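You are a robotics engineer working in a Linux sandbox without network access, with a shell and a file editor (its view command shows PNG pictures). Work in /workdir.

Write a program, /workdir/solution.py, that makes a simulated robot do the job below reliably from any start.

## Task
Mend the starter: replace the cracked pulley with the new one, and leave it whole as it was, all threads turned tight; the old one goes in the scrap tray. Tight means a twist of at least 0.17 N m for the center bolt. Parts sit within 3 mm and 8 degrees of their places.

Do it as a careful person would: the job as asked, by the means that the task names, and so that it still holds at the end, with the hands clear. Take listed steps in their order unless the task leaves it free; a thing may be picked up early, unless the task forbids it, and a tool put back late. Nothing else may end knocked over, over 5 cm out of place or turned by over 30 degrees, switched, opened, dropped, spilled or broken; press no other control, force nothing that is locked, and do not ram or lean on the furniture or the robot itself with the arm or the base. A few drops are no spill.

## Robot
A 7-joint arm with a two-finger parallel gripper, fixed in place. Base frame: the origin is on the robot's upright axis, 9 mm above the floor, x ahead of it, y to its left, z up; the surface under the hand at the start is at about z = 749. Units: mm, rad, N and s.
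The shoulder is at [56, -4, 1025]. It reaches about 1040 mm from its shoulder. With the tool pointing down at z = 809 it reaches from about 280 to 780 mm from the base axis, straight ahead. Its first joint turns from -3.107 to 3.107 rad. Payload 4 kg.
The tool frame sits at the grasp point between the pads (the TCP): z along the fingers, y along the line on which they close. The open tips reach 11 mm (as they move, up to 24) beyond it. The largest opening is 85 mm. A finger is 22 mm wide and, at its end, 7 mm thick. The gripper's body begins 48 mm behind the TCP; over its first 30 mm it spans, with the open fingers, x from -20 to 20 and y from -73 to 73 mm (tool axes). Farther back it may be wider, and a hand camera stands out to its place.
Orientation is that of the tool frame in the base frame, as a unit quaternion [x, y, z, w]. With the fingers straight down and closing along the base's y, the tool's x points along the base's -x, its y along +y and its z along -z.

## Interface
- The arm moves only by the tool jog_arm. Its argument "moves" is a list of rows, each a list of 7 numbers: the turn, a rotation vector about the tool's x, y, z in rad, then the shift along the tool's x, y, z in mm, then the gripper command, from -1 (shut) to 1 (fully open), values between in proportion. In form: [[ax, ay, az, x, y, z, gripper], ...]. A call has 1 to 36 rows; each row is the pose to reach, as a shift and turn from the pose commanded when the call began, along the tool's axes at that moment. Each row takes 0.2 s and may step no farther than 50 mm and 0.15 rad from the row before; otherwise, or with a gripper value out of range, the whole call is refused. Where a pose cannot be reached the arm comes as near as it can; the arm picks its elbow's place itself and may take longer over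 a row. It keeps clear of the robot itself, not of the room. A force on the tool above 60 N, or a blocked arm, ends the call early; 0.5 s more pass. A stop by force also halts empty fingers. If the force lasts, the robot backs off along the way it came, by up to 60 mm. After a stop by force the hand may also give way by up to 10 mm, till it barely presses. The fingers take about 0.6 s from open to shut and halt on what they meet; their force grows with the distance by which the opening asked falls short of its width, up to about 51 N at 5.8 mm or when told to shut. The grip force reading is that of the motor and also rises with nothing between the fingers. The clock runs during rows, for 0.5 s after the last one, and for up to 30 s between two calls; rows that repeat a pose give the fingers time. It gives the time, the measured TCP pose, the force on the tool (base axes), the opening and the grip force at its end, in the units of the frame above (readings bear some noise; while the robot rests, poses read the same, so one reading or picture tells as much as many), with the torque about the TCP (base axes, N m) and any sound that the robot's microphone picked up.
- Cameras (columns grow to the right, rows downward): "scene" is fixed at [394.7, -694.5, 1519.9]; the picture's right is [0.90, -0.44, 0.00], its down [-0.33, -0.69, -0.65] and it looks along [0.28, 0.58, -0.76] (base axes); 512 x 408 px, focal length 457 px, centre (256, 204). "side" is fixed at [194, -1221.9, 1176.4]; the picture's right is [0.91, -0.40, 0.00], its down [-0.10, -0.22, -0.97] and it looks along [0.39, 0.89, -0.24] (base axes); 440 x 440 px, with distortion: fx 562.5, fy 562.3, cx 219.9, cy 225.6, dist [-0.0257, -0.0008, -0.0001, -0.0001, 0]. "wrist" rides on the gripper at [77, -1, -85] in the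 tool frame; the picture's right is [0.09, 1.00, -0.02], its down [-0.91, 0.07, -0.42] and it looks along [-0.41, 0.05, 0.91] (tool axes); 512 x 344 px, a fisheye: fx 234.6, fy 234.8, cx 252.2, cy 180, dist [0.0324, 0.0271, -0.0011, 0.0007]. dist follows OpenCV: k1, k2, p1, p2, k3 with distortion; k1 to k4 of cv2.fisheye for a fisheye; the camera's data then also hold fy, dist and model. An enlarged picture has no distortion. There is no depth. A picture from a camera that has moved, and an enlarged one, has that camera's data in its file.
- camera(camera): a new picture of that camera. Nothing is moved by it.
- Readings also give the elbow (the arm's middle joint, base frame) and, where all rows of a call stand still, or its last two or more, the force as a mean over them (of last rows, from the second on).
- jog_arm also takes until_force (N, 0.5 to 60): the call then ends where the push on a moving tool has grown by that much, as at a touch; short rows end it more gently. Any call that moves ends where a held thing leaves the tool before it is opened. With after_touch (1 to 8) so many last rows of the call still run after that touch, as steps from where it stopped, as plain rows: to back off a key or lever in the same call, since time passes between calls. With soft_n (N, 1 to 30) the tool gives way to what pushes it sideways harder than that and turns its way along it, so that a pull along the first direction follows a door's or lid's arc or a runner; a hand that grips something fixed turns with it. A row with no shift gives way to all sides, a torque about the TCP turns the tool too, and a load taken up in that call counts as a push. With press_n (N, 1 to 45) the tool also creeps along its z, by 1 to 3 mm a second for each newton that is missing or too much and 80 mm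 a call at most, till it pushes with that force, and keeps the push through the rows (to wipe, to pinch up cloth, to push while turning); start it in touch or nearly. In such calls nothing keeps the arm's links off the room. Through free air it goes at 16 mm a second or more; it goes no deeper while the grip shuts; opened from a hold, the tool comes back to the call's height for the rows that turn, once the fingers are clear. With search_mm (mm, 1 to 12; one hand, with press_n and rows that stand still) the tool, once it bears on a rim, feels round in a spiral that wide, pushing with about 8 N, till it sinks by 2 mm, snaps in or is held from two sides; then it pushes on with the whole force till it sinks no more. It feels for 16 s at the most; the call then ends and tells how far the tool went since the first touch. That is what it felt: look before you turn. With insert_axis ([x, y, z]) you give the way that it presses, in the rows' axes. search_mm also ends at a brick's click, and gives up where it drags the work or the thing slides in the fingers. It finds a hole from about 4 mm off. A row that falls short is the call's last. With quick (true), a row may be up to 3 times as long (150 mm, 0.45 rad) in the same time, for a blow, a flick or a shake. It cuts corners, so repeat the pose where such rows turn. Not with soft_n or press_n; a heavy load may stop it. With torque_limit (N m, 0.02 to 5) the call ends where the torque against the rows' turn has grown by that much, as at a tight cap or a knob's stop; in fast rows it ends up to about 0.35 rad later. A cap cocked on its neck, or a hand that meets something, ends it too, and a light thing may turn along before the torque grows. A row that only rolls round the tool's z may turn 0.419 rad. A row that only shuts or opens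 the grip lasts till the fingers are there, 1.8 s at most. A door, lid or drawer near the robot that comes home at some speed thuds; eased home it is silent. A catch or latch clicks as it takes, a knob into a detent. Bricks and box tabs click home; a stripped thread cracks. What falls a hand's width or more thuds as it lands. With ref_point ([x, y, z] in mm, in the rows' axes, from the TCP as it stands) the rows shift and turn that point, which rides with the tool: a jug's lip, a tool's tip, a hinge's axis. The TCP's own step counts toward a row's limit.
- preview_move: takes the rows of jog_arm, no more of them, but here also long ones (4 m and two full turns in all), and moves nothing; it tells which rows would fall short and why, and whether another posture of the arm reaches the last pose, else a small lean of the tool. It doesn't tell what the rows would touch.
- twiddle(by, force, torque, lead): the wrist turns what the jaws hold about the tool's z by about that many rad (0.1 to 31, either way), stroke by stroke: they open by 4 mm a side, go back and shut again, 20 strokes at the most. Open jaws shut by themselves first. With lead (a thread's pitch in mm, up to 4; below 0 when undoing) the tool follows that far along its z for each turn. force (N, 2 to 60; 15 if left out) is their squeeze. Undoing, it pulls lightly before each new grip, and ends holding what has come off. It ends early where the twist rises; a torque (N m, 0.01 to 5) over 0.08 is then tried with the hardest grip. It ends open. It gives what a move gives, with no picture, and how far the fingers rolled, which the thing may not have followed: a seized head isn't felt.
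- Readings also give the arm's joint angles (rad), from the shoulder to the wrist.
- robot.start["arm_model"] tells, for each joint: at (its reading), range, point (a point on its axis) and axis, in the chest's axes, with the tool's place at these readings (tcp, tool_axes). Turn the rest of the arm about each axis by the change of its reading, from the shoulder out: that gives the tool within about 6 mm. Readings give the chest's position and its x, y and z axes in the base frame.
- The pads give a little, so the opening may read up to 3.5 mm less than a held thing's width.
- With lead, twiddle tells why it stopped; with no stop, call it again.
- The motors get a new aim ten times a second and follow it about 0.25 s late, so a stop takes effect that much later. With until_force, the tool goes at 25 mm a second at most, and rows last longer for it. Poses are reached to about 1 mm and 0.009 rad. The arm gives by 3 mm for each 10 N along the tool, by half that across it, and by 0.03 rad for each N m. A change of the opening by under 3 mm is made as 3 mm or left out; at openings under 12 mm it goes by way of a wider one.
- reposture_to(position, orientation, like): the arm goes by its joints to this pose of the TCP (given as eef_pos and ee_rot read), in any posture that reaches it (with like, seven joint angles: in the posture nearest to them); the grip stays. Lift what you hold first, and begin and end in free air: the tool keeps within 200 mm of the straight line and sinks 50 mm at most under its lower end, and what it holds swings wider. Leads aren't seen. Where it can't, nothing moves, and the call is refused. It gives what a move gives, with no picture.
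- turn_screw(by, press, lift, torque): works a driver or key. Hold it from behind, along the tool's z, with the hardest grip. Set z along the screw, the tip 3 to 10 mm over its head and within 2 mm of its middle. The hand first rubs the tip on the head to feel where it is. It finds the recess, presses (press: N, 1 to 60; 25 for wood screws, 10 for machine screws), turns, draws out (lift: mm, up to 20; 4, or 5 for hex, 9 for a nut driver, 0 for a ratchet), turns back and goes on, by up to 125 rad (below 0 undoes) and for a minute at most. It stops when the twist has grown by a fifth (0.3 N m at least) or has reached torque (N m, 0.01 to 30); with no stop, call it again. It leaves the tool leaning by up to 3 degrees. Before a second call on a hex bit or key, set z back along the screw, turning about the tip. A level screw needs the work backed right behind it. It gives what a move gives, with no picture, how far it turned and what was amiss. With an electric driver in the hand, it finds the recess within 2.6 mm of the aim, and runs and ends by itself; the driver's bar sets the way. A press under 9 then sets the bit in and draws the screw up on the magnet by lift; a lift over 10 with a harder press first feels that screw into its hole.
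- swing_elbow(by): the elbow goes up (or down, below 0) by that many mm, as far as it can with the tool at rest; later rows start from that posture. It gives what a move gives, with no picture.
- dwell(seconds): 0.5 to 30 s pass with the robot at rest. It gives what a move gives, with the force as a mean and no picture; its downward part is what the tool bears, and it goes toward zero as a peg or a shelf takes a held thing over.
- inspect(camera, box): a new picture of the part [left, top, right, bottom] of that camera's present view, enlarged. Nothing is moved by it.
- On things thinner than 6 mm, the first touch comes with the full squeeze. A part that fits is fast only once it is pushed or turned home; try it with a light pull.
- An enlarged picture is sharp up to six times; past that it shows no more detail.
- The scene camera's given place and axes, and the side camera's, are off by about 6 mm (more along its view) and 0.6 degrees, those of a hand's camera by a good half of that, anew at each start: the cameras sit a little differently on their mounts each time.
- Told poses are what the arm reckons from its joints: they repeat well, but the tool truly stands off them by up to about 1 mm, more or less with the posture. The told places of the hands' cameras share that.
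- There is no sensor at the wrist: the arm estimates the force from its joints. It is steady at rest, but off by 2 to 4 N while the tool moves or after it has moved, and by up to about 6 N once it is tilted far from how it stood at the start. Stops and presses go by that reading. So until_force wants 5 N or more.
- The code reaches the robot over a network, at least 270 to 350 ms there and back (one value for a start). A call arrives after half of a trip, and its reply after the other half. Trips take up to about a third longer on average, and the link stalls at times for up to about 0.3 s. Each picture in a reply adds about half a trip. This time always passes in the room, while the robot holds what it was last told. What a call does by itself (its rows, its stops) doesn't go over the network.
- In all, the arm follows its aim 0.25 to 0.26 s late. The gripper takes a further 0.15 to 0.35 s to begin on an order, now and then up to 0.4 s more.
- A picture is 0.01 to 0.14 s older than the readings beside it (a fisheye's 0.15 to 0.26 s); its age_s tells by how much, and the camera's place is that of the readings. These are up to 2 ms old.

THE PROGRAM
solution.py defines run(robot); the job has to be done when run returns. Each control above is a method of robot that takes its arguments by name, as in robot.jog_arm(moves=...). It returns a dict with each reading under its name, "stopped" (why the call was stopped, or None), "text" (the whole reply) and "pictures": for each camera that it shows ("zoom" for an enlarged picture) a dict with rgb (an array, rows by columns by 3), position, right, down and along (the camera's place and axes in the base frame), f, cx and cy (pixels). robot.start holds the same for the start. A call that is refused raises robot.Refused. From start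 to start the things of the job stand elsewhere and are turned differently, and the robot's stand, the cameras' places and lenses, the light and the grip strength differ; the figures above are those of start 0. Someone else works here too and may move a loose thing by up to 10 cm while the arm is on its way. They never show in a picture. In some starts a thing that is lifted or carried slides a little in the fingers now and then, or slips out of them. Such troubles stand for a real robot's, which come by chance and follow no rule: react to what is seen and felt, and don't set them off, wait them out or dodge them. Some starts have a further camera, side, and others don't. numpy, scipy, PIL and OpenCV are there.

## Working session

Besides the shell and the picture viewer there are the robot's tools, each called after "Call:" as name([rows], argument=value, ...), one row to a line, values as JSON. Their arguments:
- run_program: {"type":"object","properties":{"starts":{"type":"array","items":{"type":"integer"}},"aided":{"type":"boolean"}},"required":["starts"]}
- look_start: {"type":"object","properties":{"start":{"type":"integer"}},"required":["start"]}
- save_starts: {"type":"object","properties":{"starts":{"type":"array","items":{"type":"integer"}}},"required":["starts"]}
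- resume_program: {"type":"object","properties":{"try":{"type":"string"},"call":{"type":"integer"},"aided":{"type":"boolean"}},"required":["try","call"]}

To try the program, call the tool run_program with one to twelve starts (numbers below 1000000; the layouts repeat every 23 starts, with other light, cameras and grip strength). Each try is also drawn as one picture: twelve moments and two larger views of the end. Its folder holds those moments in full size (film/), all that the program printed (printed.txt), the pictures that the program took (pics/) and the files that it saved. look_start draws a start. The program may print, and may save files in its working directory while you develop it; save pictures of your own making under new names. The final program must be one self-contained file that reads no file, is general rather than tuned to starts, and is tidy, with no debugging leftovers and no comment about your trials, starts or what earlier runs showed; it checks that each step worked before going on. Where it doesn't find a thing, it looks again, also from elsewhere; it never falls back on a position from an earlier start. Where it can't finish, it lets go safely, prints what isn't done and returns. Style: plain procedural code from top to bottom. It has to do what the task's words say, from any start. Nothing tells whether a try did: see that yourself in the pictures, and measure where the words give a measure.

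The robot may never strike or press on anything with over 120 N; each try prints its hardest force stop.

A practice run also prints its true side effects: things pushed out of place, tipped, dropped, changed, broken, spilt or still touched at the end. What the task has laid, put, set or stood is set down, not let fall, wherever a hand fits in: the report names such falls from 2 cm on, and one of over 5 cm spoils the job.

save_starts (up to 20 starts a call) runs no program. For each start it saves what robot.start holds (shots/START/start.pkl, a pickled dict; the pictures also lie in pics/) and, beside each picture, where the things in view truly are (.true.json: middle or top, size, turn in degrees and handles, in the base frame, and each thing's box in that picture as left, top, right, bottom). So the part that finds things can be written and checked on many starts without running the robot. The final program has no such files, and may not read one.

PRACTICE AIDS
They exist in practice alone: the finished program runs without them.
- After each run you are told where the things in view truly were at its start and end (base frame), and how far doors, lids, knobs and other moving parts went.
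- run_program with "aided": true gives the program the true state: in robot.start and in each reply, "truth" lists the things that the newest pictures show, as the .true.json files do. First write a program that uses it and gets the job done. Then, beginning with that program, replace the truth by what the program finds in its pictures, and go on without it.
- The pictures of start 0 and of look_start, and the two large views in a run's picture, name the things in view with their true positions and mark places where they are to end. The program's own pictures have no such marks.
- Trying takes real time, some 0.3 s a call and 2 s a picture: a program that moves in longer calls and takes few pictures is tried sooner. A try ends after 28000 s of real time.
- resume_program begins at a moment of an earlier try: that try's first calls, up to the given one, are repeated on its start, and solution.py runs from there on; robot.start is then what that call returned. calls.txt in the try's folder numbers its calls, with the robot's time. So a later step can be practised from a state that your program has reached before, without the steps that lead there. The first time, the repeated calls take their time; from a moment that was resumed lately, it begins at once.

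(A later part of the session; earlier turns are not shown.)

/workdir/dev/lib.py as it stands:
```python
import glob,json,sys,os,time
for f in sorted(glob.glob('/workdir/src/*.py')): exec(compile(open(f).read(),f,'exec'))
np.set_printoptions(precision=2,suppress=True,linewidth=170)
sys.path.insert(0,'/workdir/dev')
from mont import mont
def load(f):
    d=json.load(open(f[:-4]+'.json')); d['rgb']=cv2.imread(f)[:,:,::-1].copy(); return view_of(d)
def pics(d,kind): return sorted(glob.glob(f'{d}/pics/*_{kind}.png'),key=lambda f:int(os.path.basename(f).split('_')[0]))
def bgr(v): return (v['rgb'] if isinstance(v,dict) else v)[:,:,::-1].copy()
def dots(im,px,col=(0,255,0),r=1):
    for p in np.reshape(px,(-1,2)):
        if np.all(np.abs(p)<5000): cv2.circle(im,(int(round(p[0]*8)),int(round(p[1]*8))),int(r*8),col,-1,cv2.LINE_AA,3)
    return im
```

Call:
run_program(starts=[131,132,133,134,135,136,137,138,139,140,141,142])

```text
start 131: the program ran to its end; ended at 1099 s after 362 calls; force stops 0; side effects: none; picture: runs/020_start131/film.png
truly, at the start (base frame, mm): new pulley middle [358.0, -307.0, 672.0], turned -84.0 degrees; starter pawl middle [573.0, -318.0, 700.0], turned -102.0 degrees; starter pawl middle [581.0, -253.0, 700.0], turned 78.0 degrees; pawl retainer middle [577.0, -286.0, 714.0], turned -102.0 degrees; center bolt middle [577.0, -286.0, 718.0], turned -102.0 degrees; cracked pulley middle [577.0, -286.0, 695.0], turned -102.0 degrees; scrap tray top [579.0, -39.0, 662.0], turned -88.0 degrees; scrap tray middle [579.0, -39.0, 668.0], turned -88.0 degrees; leaflet middle [747.0, -450.0, 780.0], turned -107.0 degrees
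truly, at the end (base frame, mm): new pulley middle [577.0, -285.0, 695.0], turned -101.0 degrees; starter pawl middle [573.0, -318.0, 700.0], turned -102.0 degrees; starter pawl middle [581.0, -253.0, 700.0], turned 79.0 degrees; pawl retainer middle [578.0, -286.0, 714.0], turned -101.0 degrees; center bolt middle [577.0, -286.0, 718.0], turned -15.0 degrees; cracked pulley middle [579.0, -38.0, 675.0], turned -72.0 degrees; scrap tray top [579.0, -39.0, 662.0], turned -88.0 degrees; scrap tray middle [579.0, -39.0, 668.0], turned -88.0 degrees; cover gasket middle [727.0, 252.0, 669.0], turned -102.0 degrees; spark plug middle [611.0, 347.0, 703.0], turned -102.0 degrees; cover bolt middle [619.0, 387.0, 679.0], turned -102.0 degrees
The starter is mended and the cracked pulley lies in the scrap tray.

start 132: the program ran to its end; ended at 1069 s after 366 calls; force stops 0; side effects: none; picture: runs/020_start132/film.png
truly, at the start (base frame, mm): new pulley middle [735.0, 136.0, 693.0], turned 136.0 degrees; starter pawl middle [727.0, -230.0, 725.0], turned -80.0 degrees; starter pawl middle [710.0, -160.0, 725.0], turned 100.0 degrees; pawl retainer middle [718.0, -195.0, 740.0], turned -80.0 degrees; center bolt middle [718.0, -195.0, 744.0], turned -80.0 degrees; cracked pulley middle [718.0, -195.0, 718.0], turned -80.0 degrees; scrap tray top [474.0, -330.0, 682.0], turned -108.0 degrees; scrap tray middle [474.0, -330.0, 689.0], turned -108.0 degrees
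truly, at the end (base frame, mm): new pulley middle [719.0, -195.0, 718.0], turned 99.0 degrees; starter pawl middle [728.0, -230.0, 725.0], turned -81.0 degrees; starter pawl middle [710.0, -160.0, 725.0], turned 99.0 degrees; pawl retainer middle [719.0, -195.0, 740.0], turned -80.0 degrees; center bolt middle [718.0, -195.0, 744.0], turned 41.0 degrees; cracked pulley middle [475.0, -331.0, 697.0], turned -107.0 degrees; scrap tray top [474.0, -330.0, 682.0], turned -108.0 degrees; scrap tray middle [474.0, -330.0, 689.0], turned -108.0 degrees
The starter is mended and the cracked pulley lies in the scrap tray.

start 133: the program ran to its end; ended at 1141 s after 385 calls; force stops 0; side effects: none; picture: runs/020_start133/film.png
truly, at the start (base frame, mm): new pulley middle [532.0, -497.0, 770.0], turned -175.0 degrees; starter pawl middle [588.0, -345.0, 801.0], turned -104.0 degrees; starter pawl middle [599.0, -277.0, 801.0], turned 76.0 degrees; pawl retainer middle [593.0, -311.0, 815.0], turned -104.0 degrees; center bolt middle [593.0, -311.0, 819.0], turned -104.0 degrees; cracked pulley middle [593.0, -311.0, 794.0], turned -104.0 degrees; scrap tray top [656.0, 14.0, 760.0], turned -116.0 degrees; scrap tray middle [656.0, 14.0, 766.0], turned -116.0 degrees; chain lube can middle [340.0, -324.0, 840.0], turned 7.0 degrees
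truly, at the end (base frame, mm): new pulley middle [593.0, -311.0, 794.0], turned -103.0 degrees; starter pawl middle [588.0, -346.0, 801.0], turned -103.0 degrees; starter pawl middle [598.0, -276.0, 801.0], turned 77.0 degrees; pawl retainer middle [593.0, -311.0, 815.0], turned -103.0 degrees; center bolt middle [593.0, -311.0, 819.0], turned 39.0 degrees; cracked pulley middle [656.0, 14.0, 774.0], turned -67.0 degrees; scrap tray top [656.0, 14.0, 760.0], turned -116.0 degrees; scrap tray middle [656.0, 14.0, 766.0], turned -116.0 degrees; cover gasket middle [825.0, 221.0, 764.0], turned -138.0 degrees; spark plug middle [658.0, 344.0, 805.0], turned -104.0 degrees; cover bolt middle [668.0, 385.0, 778.0], turned -104.0 degrees; chain lube can middle [340.0, -324.0, 840.0], turned 7.0 degrees
The starter is mended and the cracked pulley lies in the scrap tray.

start 134: the program ran to its end; ended at 1130 s after 360 calls; force stops 0; side effects: none; picture: runs/020_start134/film.png
truly, at the start (base frame, mm): new pulley middle [679.0, -387.0, 764.0], turned -180.0 degrees; starter pawl middle [671.0, -258.0, 795.0], turned -84.0 degrees; starter pawl middle [658.0, -189.0, 795.0], turned 96.0 degrees; pawl retainer middle [665.0, -223.0, 809.0], turned -84.0 degrees; center bolt middle [665.0, -223.0, 814.0], turned -84.0 degrees; cracked pulley middle [665.0, -223.0, 788.0], turned -84.0 degrees; scrap tray top [580.0, 5.0, 753.0], turned -109.0 degrees; spark plug socket middle [358.0, -43.0, 795.0], turned 140.0 degrees; scrap tray middle [580.0, 5.0, 760.0], turned -109.0 degrees
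truly, at the end (base frame, mm): new pulley middle [665.0, -224.0, 788.0], turned 96.0 degrees; starter pawl middle [671.0, -258.0, 795.0], turned -84.0 degrees; starter pawl middle [659.0, -189.0, 795.0], turned 97.0 degrees; pawl retainer middle [665.0, -223.0, 809.0], turned -83.0 degrees; center bolt middle [665.0, -223.0, 814.0], turned 16.0 degrees; cracked pulley middle [581.0, 6.0, 768.0], turned -67.0 degrees; scrap tray top [580.0, 5.0, 753.0], turned -109.0 degrees; scrap tray middle [580.0, 5.0, 760.0], turned -109.0 degrees; spark plug socket middle [358.0, -43.0, 795.0], turned 140.0 degrees; cover gasket middle [637.0, 356.0, 762.0], turned -84.0 degrees; leaflet middle [903.0, -166.0, 876.0], turned -94.0 degrees; spark plug middle [509.0, 412.0, 796.0], turned -84.0 degrees
The starter is mended and the cracked pulley lies in the scrap tray.

start 135: the program ran to its end; ended at 1078 s after 367 calls; force stops 0; side effects: none; picture: runs/020_start135/film.png
truly, at the start (base frame, mm): new pulley middle [272.0, -670.0, 818.0], turned -154.0 degrees; starter pawl middle [386.0, -567.0, 848.0], turned -148.0 degrees; starter pawl middle [447.0, -521.0, 848.0], turned 32.0 degrees; pawl retainer middle [417.0, -544.0, 863.0], turned -148.0 degrees; center bolt middle [417.0, -544.0, 867.0], turned -148.0 degrees; cracked pulley middle [417.0, -544.0, 842.0], turned -148.0 degrees; scrap tray top [615.0, -353.0, 807.0], turned -168.0 degrees; scrap tray middle [615.0, -353.0, 814.0], turned -168.0 degrees
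truly, at the end (base frame, mm): new pulley middle [417.0, -544.0, 842.0], turned -147.0 degrees; starter pawl middle [387.0, -567.0, 848.0], turned -148.0 degrees; starter pawl middle [447.0, -520.0, 848.0], turned 32.0 degrees; pawl retainer middle [416.0, -544.0, 863.0], turned -147.0 degrees; center bolt middle [417.0, -544.0, 867.0], turned -134.0 degrees; cracked pulley middle [615.0, -354.0, 822.0], turned -123.0 degrees; scrap tray top [615.0, -353.0, 807.0], turned -168.0 degrees; scrap tray middle [615.0, -353.0, 814.0], turned -168.0 degrees; cover gasket middle [967.0, -247.0, 817.0], turned -148.0 degrees
The starter is mended and the cracked pulley lies in the scrap tray.

start 136: the program ran to its end; ended at 1064 s after 370 calls; force stops 0; side effects: none; picture: runs/020_start136/film.png
truly, at the start (base frame, mm): new pulley middle [643.0, -349.0, 752.0], turned 37.0 degrees; starter pawl middle [690.0, -202.0, 785.0], turned -81.0 degrees; starter pawl middle [673.0, -129.0, 785.0], turned 99.0 degrees; pawl retainer middle [682.0, -165.0, 801.0], turned -81.0 degrees; center bolt middle [682.0, -165.0, 805.0], turned -81.0 degrees; cracked pulley middle [682.0, -165.0, 778.0], turned -81.0 degrees; scrap tray top [676.0, 228.0, 741.0], turned -82.0 degrees; chain lube can middle [460.0, -115.0, 822.0], turned 69.0 degrees; scrap tray middle [676.0, 228.0, 748.0], turned -82.0 degrees; spark plug middle [489.0, 471.0, 782.0], turned -81.0 degrees
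truly, at the end (base frame, mm): new pulley middle [681.0, -165.0, 778.0], turned 100.0 degrees; starter pawl middle [691.0, -201.0, 785.0], turned -79.0 degrees; starter pawl middle [671.0, -129.0, 785.0], turned 100.0 degrees; pawl retainer middle [681.0, -165.0, 801.0], turned -80.0 degrees; center bolt middle [682.0, -165.0, 805.0], turned 65.0 degrees; cracked pulley middle [676.0, 229.0, 756.0], turned -48.0 degrees; scrap tray top [676.0, 228.0, 741.0], turned -82.0 degrees; scrap tray middle [676.0, 228.0, 748.0], turned -82.0 degrees; cover gasket middle [627.0, 418.0, 749.0], turned -81.0 degrees; spark plug middle [489.0, 471.0, 782.0], turned -81.0 degrees; valve cover middle [673.0, 535.0, 773.0], turned -91.0 degrees; cover bolt middle [482.0, 512.0, 758.0], turned -81.0 degrees; cover bolt middle [476.0, 554.0, 758.0], turned -81.0 degrees; chain lube can middle [460.0, -115.0, 822.0], turned 69.0 degrees
The starter is mended and the cracked pulley lies in the scrap tray.

start 137: the program ran to its end; ended at 1087 s after 361 calls; force stops 0; side effects: none; picture: runs/020_start137/film.png
truly, at the start (base frame, mm): new pulley middle [587.0, 110.0, 756.0], turned -10.0 degrees; starter pawl middle [657.0, -206.0, 784.0], turned -88.0 degrees; starter pawl middle [650.0, -143.0, 784.0], turned 92.0 degrees; pawl retainer middle [654.0, -175.0, 798.0], turned -88.0 degrees; center bolt middle [654.0, -175.0, 801.0], turned -88.0 degrees; cracked pulley middle [654.0, -175.0, 778.0], turned -88.0 degrees; scrap tray top [615.0, -427.0, 747.0], turned -68.0 degrees
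truly, at the end (base frame, mm): new pulley middle [654.0, -175.0, 778.0], turned -88.0 degrees; starter pawl middle [657.0, -207.0, 784.0], turned -88.0 degrees; starter pawl middle [650.0, -144.0, 784.0], turned 91.0 degrees; pawl retainer middle [654.0, -175.0, 798.0], turned -88.0 degrees; center bolt middle [654.0, -175.0, 801.0], turned -85.0 degrees; cracked pulley middle [615.0, -426.0, 760.0], turned -105.0 degrees; scrap tray top [616.0, -427.0, 747.0], turned -68.0 degrees; scrap tray middle [616.0, -427.0, 753.0], turned -68.0 degrees; leaflet middle [878.0, -169.0, 868.0], turned -100.0 degrees
The starter is mended and the cracked pulley lies in the scrap tray.

start 138: the program ran to its end; ended at 1133 s after 384 calls; force stops 0; side effects: none; picture: runs/020_start138/film.png
truly, at the start (base frame, mm): new pulley middle [638.0, -400.0, 764.0], turned 13.0 degrees; starter pawl middle [666.0, -261.0, 795.0], turned -93.0 degrees; starter pawl middle [664.0, -189.0, 795.0], turned 87.0 degrees; pawl retainer middle [665.0, -225.0, 810.0], turned -93.0 degrees; center bolt middle [665.0, -225.0, 814.0], turned -93.0 degrees; cracked pulley middle [665.0, -225.0, 789.0], turned -93.0 degrees; scrap tray top [683.0, 38.0, 753.0], turned -73.0 degrees; brake fluid bottle middle [377.0, -152.0, 859.0], turned -39.0 degrees
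truly, at the end (base frame, mm): new pulley middle [666.0, -225.0, 789.0], turned 88.0 degrees; starter pawl middle [667.0, -261.0, 795.0], turned -92.0 degrees; starter pawl middle [664.0, -189.0, 795.0], turned 88.0 degrees; pawl retainer middle [666.0, -225.0, 810.0], turned -98.0 degrees; center bolt middle [665.0, -225.0, 815.0], turned -98.0 degrees; cracked pulley middle [684.0, 38.0, 768.0], turned -64.0 degrees; scrap tray top [683.0, 38.0, 753.0], turned -73.0 degrees; scrap tray middle [683.0, 38.0, 760.0], turned -73.0 degrees; brake fluid bottle middle [377.0, -152.0, 859.0], turned -39.0 degrees; cover gasket middle [738.0, 360.0, 762.0], turned -93.0 degrees; leaflet middle [993.0, -156.0, 878.0], turned -90.0 degrees; spark plug middle [607.0, 437.0, 798.0], turned -93.0 degrees
The starter is mended and the cracked pulley lies in the scrap tray.

start 139: the program ran to its end; ended at 1231 s after 425 calls; force stops 0; side effects: none; picture: runs/020_start139/film.png
truly, at the start (base frame, mm): new pulley middle [566.0, -95.0, 725.0], turned -33.0 degrees; starter pawl middle [759.0, 23.0, 754.0], turned 103.0 degrees; pawl retainer middle [768.0, -9.0, 768.0], turned -77.0 degrees; center bolt middle [768.0, -9.0, 772.0], turned -77.0 degrees; cracked pulley middle [768.0, -9.0, 748.0], turned -77.0 degrees; scrap tray top [649.0, 221.0, 715.0], turned -60.0 degrees; brake fluid bottle middle [420.0, 53.0, 821.0], turned 40.0 degrees
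truly, at the end (base frame, mm): new pulley middle [769.0, -9.0, 748.0], turned -78.0 degrees; starter pawl middle [759.0, 23.0, 754.0], turned 102.0 degrees; pawl retainer middle [769.0, -8.0, 768.0], turned -80.0 degrees; center bolt middle [768.0, -9.0, 772.0], turned -42.0 degrees; cracked pulley middle [650.0, 222.0, 729.0], turned -48.0 degrees; scrap tray top [649.0, 221.0, 715.0], turned -60.0 degrees; scrap tray middle [649.0, 221.0, 722.0], turned -60.0 degrees; brake fluid bottle middle [420.0, 53.0, 821.0], turned 40.0 degrees; mineral spirits bottle middle [921.0, 367.0, 831.0], turned 168.0 degrees; cover gasket middle [682.0, 569.0, 724.0], turned -77.0 degrees; spark plug middle [531.0, 606.0, 758.0], turned -77.0 degrees
The starter is mended and the cracked pulley lies in the scrap tray.

start 140: the program ran to its end; ended at 1133 s after 368 calls; force stops 0; side effects: none; picture: runs/020_start140/film.png
truly, at the start (base frame, mm): new pulley middle [624.0, -391.0, 773.0], turned 9.0 degrees; starter pawl middle [706.0, -231.0, 806.0], turned -82.0 degrees; starter pawl middle [690.0, -158.0, 806.0], turned 98.0 degrees; pawl retainer middle [698.0, -195.0, 822.0], turned -82.0 degrees; center bolt middle [698.0, -195.0, 826.0], turned -82.0 degrees; cracked pulley middle [698.0, -195.0, 799.0], turned -82.0 degrees; scrap tray top [719.0, 98.0, 762.0], turned -75.0 degrees; brake fluid bottle middle [493.0, -68.0, 867.0], turned 141.0 degrees; spark plug middle [511.0, 439.0, 803.0], turned -82.0 degrees; cover bolt middle [505.0, 483.0, 778.0], turned -82.0 degrees
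truly, at the end (base frame, mm): new pulley middle [698.0, -195.0, 799.0], turned 98.0 degrees; starter pawl middle [706.0, -231.0, 806.0], turned -81.0 degrees; starter pawl middle [689.0, -158.0, 806.0], turned 99.0 degrees; pawl retainer middle [698.0, -195.0, 822.0], turned -79.0 degrees; center bolt middle [698.0, -195.0, 826.0], turned 20.0 degrees; cracked pulley middle [719.0, 99.0, 777.0], turned -38.0 degrees; scrap tray top [719.0, 98.0, 762.0], turned -75.0 degrees; scrap tray middle [719.0, 98.0, 769.0], turned -75.0 degrees; brake fluid bottle middle [493.0, -68.0, 867.0], turned 141.0 degrees; spray can middle [967.0, 125.0, 853.0], turned -77.0 degrees; cover gasket middle [654.0, 388.0, 770.0], turned -82.0 degrees; spark plug middle [511.0, 439.0, 803.0], turned -82.0 degrees
The starter is mended and the cracked pulley lies in the scrap tray.

start 141: the program ran to its end; ended at 1053 s after 364 calls; force stops 0; side effects: none; picture: runs/020_start141/film.png
truly, at the start (base frame, mm): new pulley middle [460.0, -494.0, 809.0], turned 84.0 degrees; starter pawl middle [602.0, -391.0, 840.0], turned -99.0 degrees; starter pawl middle [608.0, -319.0, 840.0], turned 81.0 degrees; pawl retainer middle [605.0, -355.0, 855.0], turned -99.0 degrees; center bolt middle [605.0, -355.0, 859.0], turned -99.0 degrees; cracked pulley middle [605.0, -355.0, 834.0], turned -99.0 degrees; scrap tray top [679.0, 62.0, 798.0], turned -56.0 degrees
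truly, at the end (base frame, mm): new pulley middle [605.0, -355.0, 834.0], turned 81.0 degrees; starter pawl middle [601.0, -390.0, 840.0], turned -99.0 degrees; starter pawl middle [608.0, -319.0, 840.0], turned 80.0 degrees; pawl retainer middle [605.0, -354.0, 855.0], turned -100.0 degrees; center bolt middle [605.0, -355.0, 859.0], turned 49.0 degrees; cracked pulley middle [679.0, 63.0, 813.0], turned -62.0 degrees; scrap tray top [679.0, 62.0, 798.0], turned -56.0 degrees; scrap tray middle [679.0, 62.0, 805.0], turned -56.0 degrees; cover gasket middle [747.0, 268.0, 808.0], turned -99.0 degrees; spark plug middle [622.0, 364.0, 848.0], turned -99.0 degrees; cover bolt middle [631.0, 415.0, 819.0], turned -99.0 degrees
The starter is mended and the cracked pulley lies in the scrap tray.

start 142: the program ran to its end; ended at 1658 s after 584 calls; force stops 0; side effects: none; picture: runs/020_start142/film.png
truly, at the start (base frame, mm): new pulley middle [638.0, -324.0, 743.0], turned -13.0 degrees; starter pawl middle [661.0, -135.0, 772.0], turned -94.0 degrees; starter pawl middle [661.0, -70.0, 772.0], turned 86.0 degrees; pawl retainer middle [661.0, -103.0, 786.0], turned -94.0 degrees; center bolt middle [661.0, -103.0, 789.0], turned -94.0 degrees; cracked pulley middle [661.0, -103.0, 766.0], turned -94.0 degrees; scrap tray top [615.0, 124.0, 733.0], turned -92.0 degrees; scrap tray middle [615.0, 124.0, 740.0], turned -92.0 degrees
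truly, at the end (base frame, mm): new pulley middle [661.0, -102.0, 766.0], turned 86.0 degrees; starter pawl middle [446.0, -213.0, 735.0], turned -119.0 degrees; starter pawl middle [462.0, 328.0, 735.0], turned 156.0 degrees; friction spring middle [525.0, -247.0, 735.0], turned -123.0 degrees; pawl retainer middle [480.0, -102.0, 736.0], turned -108.0 degrees; center bolt middle [481.0, -102.0, 741.0], turned 94.0 degrees; cracked pulley middle [472.0, -348.0, 743.0], turned -130.0 degrees; scrap tray top [615.0, 124.0, 733.0], turned -92.0 degrees; scrap tray middle [615.0, 124.0, 740.0], turned -92.0 degrees; spark plug middle [617.0, 546.0, 776.0], turned -94.0 degrees; cover bolt middle [620.0, 589.0, 751.0], turned -94.0 degrees; cover gasket middle [739.0, 467.0, 738.0], turned -94.0 degrees; kitchen roll middle [835.0, 351.0, 839.0], turned 82.0 degrees; cover bolt middle [623.0, 632.0, 751.0], turned -94.0 degrees
Stopped, because the first pawl has fallen over and could not be set upright. Not done: putting the pawls, the spring and the retainer back; tightening the center bolt; laying the cracked pulley in the scrap tray
```

View /workdir/runs/020_start142/film.png

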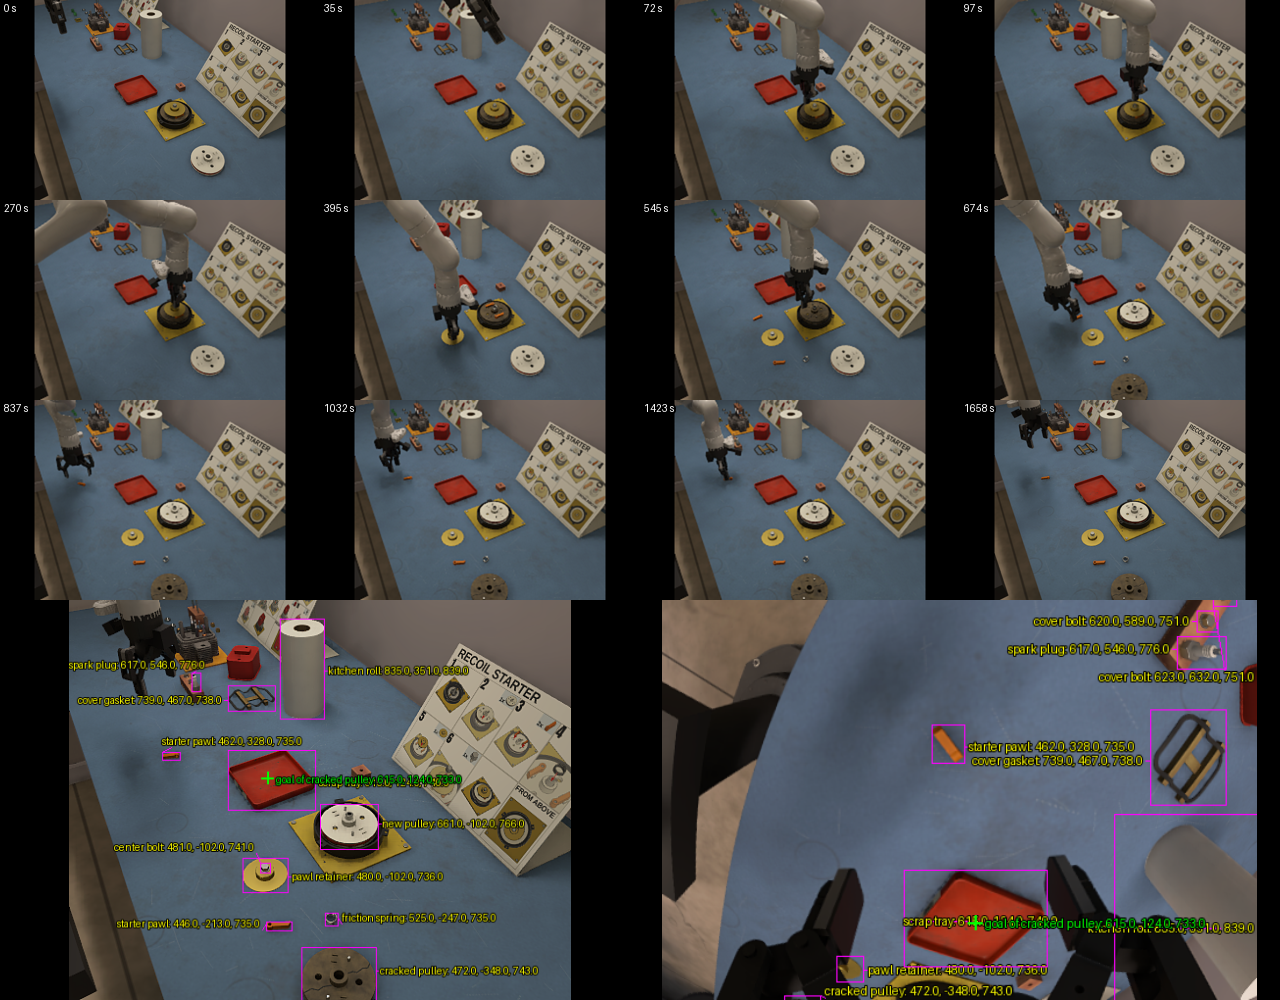

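```bash
cd /workdir; ls runs/020_start142 runs/020_start142/film; ls runs/020_start142/pics | wc -l; sed -n 215,330p runs/020_start142/calls.txt | cut -c1-150; cat dev/mont.py dev/ov.py
```

```text
runs/020_start142:
calls.txt
film
film.png
pics
printed.txt
solution.py

runs/020_start142/film:
00_0s.png
01_35s.png
02_72s.png
03_97s.png
04_270s.png
05_395s.png
06_545s.png
07_674s.png
08_837s.png
09_1032s.png
10_1423s.png
11_1658s.png
210
215 646.7 s jog_arm
216 648.8 s jog_arm
217 649.1 s inspect
218 650.9 s jog_arm
219 655.8 s jog_arm
220 659.8 s jog_arm
221 661.2 s jog_arm
222 663.0 s jog_arm
223 665.1 s jog_arm
224 666.6 s jog_arm
225 668.1 s jog_arm
226 668.5 s inspect
227 670.2 s jog_arm
228 673.5 s jog_arm
229 675.0 s jog_arm
230 675.4 s inspect
231 677.3 s jog_arm
232 679.2 s jog_arm
233 680.7 s jog_arm
234 683.4 s jog_arm
235 684.9 s jog_arm
236 686.8 s jog_arm
237 689.3 s jog_arm
238 691.4 s jog_arm
239 692.9 s jog_arm
240 694.8 s jog_arm
241 697.5 s jog_arm
242 698.0 s inspect
243 711.2 s jog_arm
244 711.6 s inspect
245 717.7 s jog_arm
246 718.0 s inspect
247 721.1 s jog_arm
248 721.5 s inspect
249 735.1 s jog_arm
250 735.5 s inspect
251 741.5 s jog_arm
252 742.0 s inspect
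253 744.3 s jog_arm
254 745.8 s jog_arm
255 747.3 s jog_arm
256 750.0 s jog_arm
257 751.4 s jog_arm
258 753.3 s jog_arm
259 755.9 s jog_arm
260 760.8 s jog_arm
261 763.1 s jog_arm
262 763.5 s inspect
263 765.3 s jog_arm
264 770.2 s jog_arm
265 772.7 s jog_arm
266 775.2 s jog_arm
267 777.6 s jog_arm
268 779.5 s jog_arm
269 780.9 s jog_arm
270 784.2 s jog_arm
271 785.7 s jog_arm
272 786.0 s inspect
273 787.9 s jog_arm
274 791.9 s jog_arm
275 793.4 s jog_arm
276 795.9 s jog_arm
277 797.9 s jog_arm
278 799.7 s jog_arm
279 801.6 s jog_arm
280 804.2 s jog_arm
281 805.7 s jog_arm
282 807.6 s jog_arm
283 810.4 s jog_arm
284 813.1 s jog_arm
285 813.5 s inspect
286 828.2 s jog_arm
287 829.7 s jog_arm
288 830.1 s inspect
289 837.0 s jog_arm
290 837.3 s inspect
291 839.1 s jog_arm
292 841.8 s jog_arm
293 842.2 s inspect
294 856.4 s jog_arm
295 857.8 s jog_arm
296 858.2 s inspect
297 865.1 s jog_arm
298 865.5 s inspect
299 867.2 s jog_arm
300 872.1 s jog_arm
301 875.6 s jog_arm
302 877.1 s jog_arm
303 878.6 s jog_arm
304 881.2 s jog_arm
305 882.9 s jog_arm
306 884.8 s jog_arm
307 887.5 s jog_arm
308 890.2 s jog_arm
309 890.6 s inspect
310 892.3 s jog_arm
311 897.2 s jog_arm
312 899.6 s jog_arm
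313 902.1 s jog_arm
314 904.3 s jog_arm
315 906.1 s jog_arm
316 907.6 s jog_arm
317 910.9 s jog_arm
318 912.3 s jog_arm
319 912.7 s inspect
320 914.6 s jog_arm
321 919.1 s jog_arm
322 920.6 s jog_arm
323 923.1 s jog_arm
324 925.0 s jog_arm
325 927.7 s jog_arm
326 929.4 s jog_arm
327 931.3 s jog_arm
328 935.8 s jog_arm
329 938.5 s jog_arm
330 938.8 s inspect
import cv2,sys,numpy as np
def mont(files,out,cols=4,scale=1.0,labels=None):
    ims=[]
    for i,f in enumerate(files):
        im=cv2.imread(f) if isinstance(f,str) else f
        im=cv2.resize(im,None,fx=scale,fy=scale,interpolation=cv2.INTER_AREA if scale<1 else cv2.INTER_CUBIC)
        cv2.putText(im,str(labels[i]) if labels else str(i),(5,18),0,0.6,(0,255,255),2)
        ims.append(im)
    h=max(i.shape[0] for i in ims);w=max(i.shape[1] for i in ims)
    rows=(len(ims)+cols-1)//cols
    M=np.zeros((rows*h,cols*w,3),np.uint8)
    for i,im in enumerate(ims):
        M[i//cols*h:i//cols*h+im.shape[0],i%cols*w:i%cols*w+im.shape[1]]=im
    cv2.imwrite(out,M)
if __name__=='__main__':
    mont(sys.argv[4:],sys.argv[1],int(sys.argv[2]),float(sys.argv[3]))
from lib import *
import pickle
def looks(d):
    z=pics(d,'zoom'); out=[]
    with open(d+'/looks.pkl','rb') as f:
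        while True:
            try: l=pickle.load(f)
            except EOFError: break
            l['file']=z[l['n']]; out.append(l)
    return out
def setup(l):
    S['size'],S['height'],S['starter']=l['size'],l['height'],l['starter']; describe_parts(); p=S[l['name']]; p.update(p['shapes'][l.get('form',0)],astray=l.get('astray',False))
    return dict(l['view'],rgb=cv2.imread(l['file'])[:,:,::-1].copy()),S[l['name']]
def overlay(v,part,place,axes,r=1):
    px,_,sh=draw(v,part['outline'],place,axes); return dots(bgr(v),px[sh][::2],r=r)
def rundir(a): return sorted(glob.glob(f'/workdir/runs/*{a}'))[-1]
if __name__=='__main__':
    L=looks(rundir(sys.argv[1])); idx=[int(a) for a in sys.argv[2:]]
    if idx: L=[l for l in L if l['n'] in idx]
    n=len(L); cols,sc=(8,.48) if n>24 else (6,.55) if n>8 else (min(n,4),.85)
    mont([overlay(*setup(l),l['place'],l['axes'],1.5 if n>8 else 1) for l in L],'/workdir/dev/a.png',cols,sc,[f"{l['n']} {l['kind']} {l['name'][:8]} {l['support']:.2f}" for l in L])
```

```bash
cd /workdir; grep -n "DROP" runs/019_start12[4-7]/log.txt runs/019_start130/log.txt; awk '/DROP/{f=1} f' runs/019_start124/log.txt | grep -E "stereo|took|ROLLED|STUCK|BLOCKED|DROP|note|lowered" | cut -c1-190 | head -70
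```

```text
runs/019_start124/log.txt:33:422.6 DROP 129 50
runs/019_start124/log.txt:52:498.4 DROP 131 47
runs/019_start125/log.txt:32:454.3 DROP 135 42
runs/019_start125/log.txt:105:813.2 DROP 73 60
runs/019_start126/log.txt:31:388.6 DROP 240 42
runs/019_start126/log.txt:96:681.5 DROP 199 55
runs/019_start127/log.txt:31:424.4 DROP 95 50
runs/019_start127/log.txt:61:549.9 DROP 36 71
runs/019_start127/log.txt:73:653.2 DROP 467 43
runs/019_start130/log.txt:32:442.1 DROP 173 48
runs/019_start130/log.txt:51:515.3 DROP 56 75
runs/019_start130/log.txt:155:1213.7 DROP 270 51
runs/019_start130/log.txt:190:1437.2 DROP 37 76
422.6 DROP 129 50
437.1 #14 stereo spring [634.74   6.45 804.01] -0.9 3.4 sup 0.84 err [-0.26  0.45 -1.99]  tilt 0
445.9 took spring 22.0 21.931 [0.06 0.35 0.21]
461.1 lowered [-0.06 -0.19  0.6 ] [1.2, -0.9, 2.4]
489.0 took first pawl 8.7 8.67 [-0.12  0.17  0.06]
498.4 DROP 131 47
531.0 #22 stereo first pawl-side [ 641.17 -239.17  810.65] -86.5 13.6 sup 0.77 err [ 0.17 -0.17  5.65] 79.5 tilt 92
560.6 #25 stereo first pawl-side [ 641.76 -239.52  809.47] -87.3 6.4 sup 0.72 err [ 0.76 -0.52  4.47] 78.7 tilt 92
574.0 took first pawl 11.6 11.043 [ 0.34 -0.01  0.12]
592.8 lowered [ 0.38 -0.07  1.41] [0.2, 0.1, 1.8]
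623.8 took first pawl 44.4 42.331 [ 0.49 -0.1  -0.02]
633.6 ROLLED 44.4 None
672.0 #30 stereo first pawl-back [ 442.82 -402.85  806.75] -59.2 1.9 sup 0.96 err [-0.18  0.15  0.75] 179.8 tilt 180
693.6 took first pawl 8.7 8.67 [0.19 0.04 0.13]
699.6   note ['stopped in row 5: the held thing left the tool; the commanded pose is now the measured one'] [445.4, -394.6, 878.9] 0.0
739.2 #34 stereo first pawl-back [ 472.34 -389.03  805.73] -78.1 0.5 sup 1.0 err [-0.66 -0.03 -0.27] 179.9 tilt 180
752.1 took first pawl 8.7 8.67 [-0.34  0.19  0.02]
767.6 lowered [0.33 0.21 0.52] [-0.5, 0.4, 1.8]
795.5 took first pawl 44.1 42.331 [ 0.12 -0.45  0.58]
805.5 ROLLED 44.1 None
845.0 #39 stereo first pawl-side [ 441.43 -401.7   806.07] -68.8 6.0 sup 0.85 err [-1.57 -0.7   2.07] -89.8 tilt 90
882.8 #42 stereo first pawl-side [ 441.22 -401.82  807.32] -67.9 7.0 sup 0.74 err [-1.78 -0.82  3.32] -88.9 tilt 90
900.2 took first pawl 11.6 11.043 [ 0.14 -0.24  0.43]
916.1 lowered [-0.01 -0.23  1.12] [-0.6, -0.8, 2.7]
944.1 took first pawl 41.2 42.331 [ 0.36 -0.52  3.58]
946.4 STUCK
984.9 #47 stereo first pawl-side [ 448.03 -380.16  805.72] -88.9 7.4 sup 0.82 err [-0.97 -0.16  1.72] -88.9 tilt 90
1021.0 #50 stereo first pawl-side [ 447.47 -379.95  806.24] -89.6 6.5 sup 0.92 err [-1.53  0.05  2.24] -89.6 tilt 90
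1039.8 took first pawl 11.6 11.043 [ 0.36 -0.21  0.12]
1055.5 lowered [-0.67 -0.14  2.07] [0.0, -1.8, 2.5]
1092.4 took first pawl 40.3 42.331 [ 1.56 -0.7   4.38]
1094.8 STUCK
1132.2 #55 stereo first pawl-side [ 471.99 -373.36  807.2 ] -134.4 5.6 sup 0.82 err [-0.01 -0.36  3.2 ] 89.6 tilt 90
1163.6 #58 stereo first pawl-side [ 473.51 -372.78  804.51] -134.0 6.3 sup 0.76 err [1.51 0.22 0.51] -90.0 tilt 90
1180.9 took first pawl 11.6 11.043 [-0.71 -0.36  0.29]
1209.4 lowered [-0.   -0.05  2.62] [-0.9, 0.1, 1.7]
1246.3 took first pawl 40.9 42.331 [ 0.5  -0.14  3.98]
1250.2   note ['stopped in row 6: the held thing left the tool; the commanded pose is now the measured one'] [440.7, -394.9, 836.2] 0.0
1252.6 ROLLED 0.0 stopped in row 8: the force on the tool changed by as much as was asked; the commanded pose now lies on the row's line, as far along as the tool got
1289.2 #63 stereo first pawl-side [ 422.05 -391.12  804.36] -59.9 9.4 sup 1.0 err [1.05 0.88 0.36] -88.9 tilt 90
1319.5 #66 stereo first pawl-side [ 422.25 -391.38  805.19] -60.6 9.4 sup 0.98 err [1.25 0.62 1.19] -89.6 tilt 90
1341.2 took first pawl 11.6 11.043 [-0.34  0.2   0.16]
1357.7 lowered [-0.27 -0.21  3.04] [0.1, -0.4, 1.0]
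1394.4 took first pawl 41.2 42.331 [0.57 0.55 3.28]
1397.0 STUCK
1433.6 #71 stereo first pawl-side [ 415.27 -403.14  805.33] -149.2 9.9 sup 0.83 err [-0.73  0.86  1.33] 89.8 tilt 90
1465.7 #74 stereo first pawl-side [ 415.33 -403.16  805.89] -149.2 10.6 sup 0.83 err [-0.67  0.84  1.89] 89.8 tilt 90
1479.5 took first pawl 11.6 11.043 [ 0.64 -0.29 -0.32]
1512.9 lowered [0.07 0.18 3.05] [0.5, 0.2, 1.9]
1549.8 took first pawl 40.9 42.331 [ 0.47 -0.65  3.98]
1552.4 STUCK
1589.6 #79 stereo first pawl-side [ 453.91 -391.08  803.53] -72.6 7.1 sup 0.94 err [-0.09 -0.08 -0.47] -89.6 tilt 90
1620.2 #82 stereo first pawl-side [ 452.73 -391.5   805.64] -72.1 7.2 sup 0.9 err [-1.27 -0.5   1.64] -89.1 tilt 90
1642.4 took first pawl 11.6 11.043 [-0.33  0.04  0.3 ]
1657.5 lowered [-0.09 -0.1   5.05] [-0.4, -0.6, 2.5]
1694.5 took first pawl 40.9 42.331 [0.16 0.52 3.88]
1697.0 STUCK
1732.1 #87 stereo first pawl-side [ 474.7  -337.    805.51] -97.2 7.7 sup 0.79 err [-1.3   0.    1.51] -89.2 tilt 90
```

```bash
cd /workdir; cat dev/lib.py; ls runs/020_start142/pics | grep png | tail -75 | head -80 | tr '\n' ' '
```

```text
import glob,json,sys,os,time
for f in sorted(glob.glob('/workdir/src/*.py')): exec(compile(open(f).read(),f,'exec'))
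np.set_printoptions(precision=2,suppress=True,linewidth=170)
sys.path.insert(0,'/workdir/dev')
from mont import mont
def load(f):
    d=json.load(open(f[:-4]+'.json')); d['rgb']=cv2.imread(f)[:,:,::-1].copy(); return view_of(d)
def pics(d,kind): return sorted(glob.glob(f'{d}/pics/*_{kind}.png'),key=lambda f:int(os.path.basename(f).split('_')[0]))
def bgr(v): return (v['rgb'] if isinstance(v,dict) else v)[:,:,::-1].copy()
def dots(im,px,col=(0,255,0),r=1):
    for p in np.reshape(px,(-1,2)):
        if np.all(np.abs(p)<5000): cv2.circle(im,(int(round(p[0]*8)),int(round(p[1]*8))),int(r*8),col,-1,cv2.LINE_AA,3)
    return im
189_zoom.png 193_zoom.png 194_zoom.png 207_zoom.png 210_zoom.png 212_zoom.png 222_zoom.png 231_zoom.png 234_zoom.png 238_zoom.png 248_zoom.png 257_zoom.png 262_zoom.png 274_zoom.png 277_zoom.png 279_zoom.png 281_zoom.png 283_zoom.png 285_zoom.png 296_zoom.png 306_zoom.png 320_zoom.png 323_zoom.png 326_zoom.png 329_zoom.png 332_zoom.png 334_zoom.png 346_zoom.png 356_zoom.png 368_zoom.png 371_zoom.png 373_zoom.png 376_zoom.png 379_zoom.png 381_zoom.png 391_zoom.png 401_zoom.png 415_zoom.png 418_zoom.png 421_zoom.png 424_zoom.png 427_zoom.png 429_zoom.png 440_zoom.png 451_zoom.png 466_zoom.png 470_zoom.png 472_zoom.png 475_zoom.png 477_zoom.png 479_zoom.png 489_zoom.png 500_zoom.png 513_zoom.png 516_zoom.png 519_zoom.png 523_zoom.png 537_zoom.png 540_zoom.png 542_zoom.png 552_zoom.png 562_zoom.png 577_zoom.png 581_zoom.png 583_zoom.png 586_zoom.png 599_zoom.png 602_zoom.png 604_zoom.png 607_zoom.png 610_zoom.png 612_zoom.png 626_zoom.png 629_zoom.png 631_zoom.png 
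```

```bash
cd /workdir/dev; python3 ov.py 019_start124 27 28 30 36 37 39 43 44 45 47 51 52 53 55 59 60 61 63 67 68 69 71 75 76; grep -nE "#(43|44|51|52|59|60) " ../runs/019_start124/log.txt | cut -c1-170
```

```text
106:906.8 #43 held first pawl-side [ 442.4  -396.79  849.92] -66.9 0.3 sup 0.46 err [-0.6  -0.79  3.92] 65.1 tilt 88
108:906.8 #43 slid first pawl-side [ 446.14 -395.25  850.79] -66.5 2.7 sup 0.83 err [3.14 0.75 4.79] 65.5 tilt 88
109:906.8 #43 slid first pawl-side [ 447.37 -394.75  849.14] -66.4 4.1 sup 0.88 err [4.37 1.25 3.14] 65.6 tilt 88
111:929.3 #44 see first pawl-side [ 438.02 -397.67  806.01] -68.1 0.0 sup 0.85 err [0.02 0.33 2.01] 89.9 tilt 90
126:1046.3 #51 held first pawl-side [ 442.32 -396.25  849.47] -66.9 0.2 sup 0.77 err [-0.68 -0.25  2.47] 44.1 tilt 87
130:1069.8 #52 see first pawl-side [ 442.1  -396.3   806.01] -68.1 0.0 sup 0.87 err [0.1  0.7  2.01] 89.9 tilt 90
145:1200.2 #59 held first pawl-side [ 442.53 -395.57  849.71] -67.2 0.3 sup 0.85 err [1.53 0.43 2.71] 50.8 tilt 88
149:1223.6 #60 see first pawl-side [ 441.48 -396.89  806.01] -68.4 0.0 sup 0.88 err [0.48 0.11 2.01] 89.6 tilt 90
```

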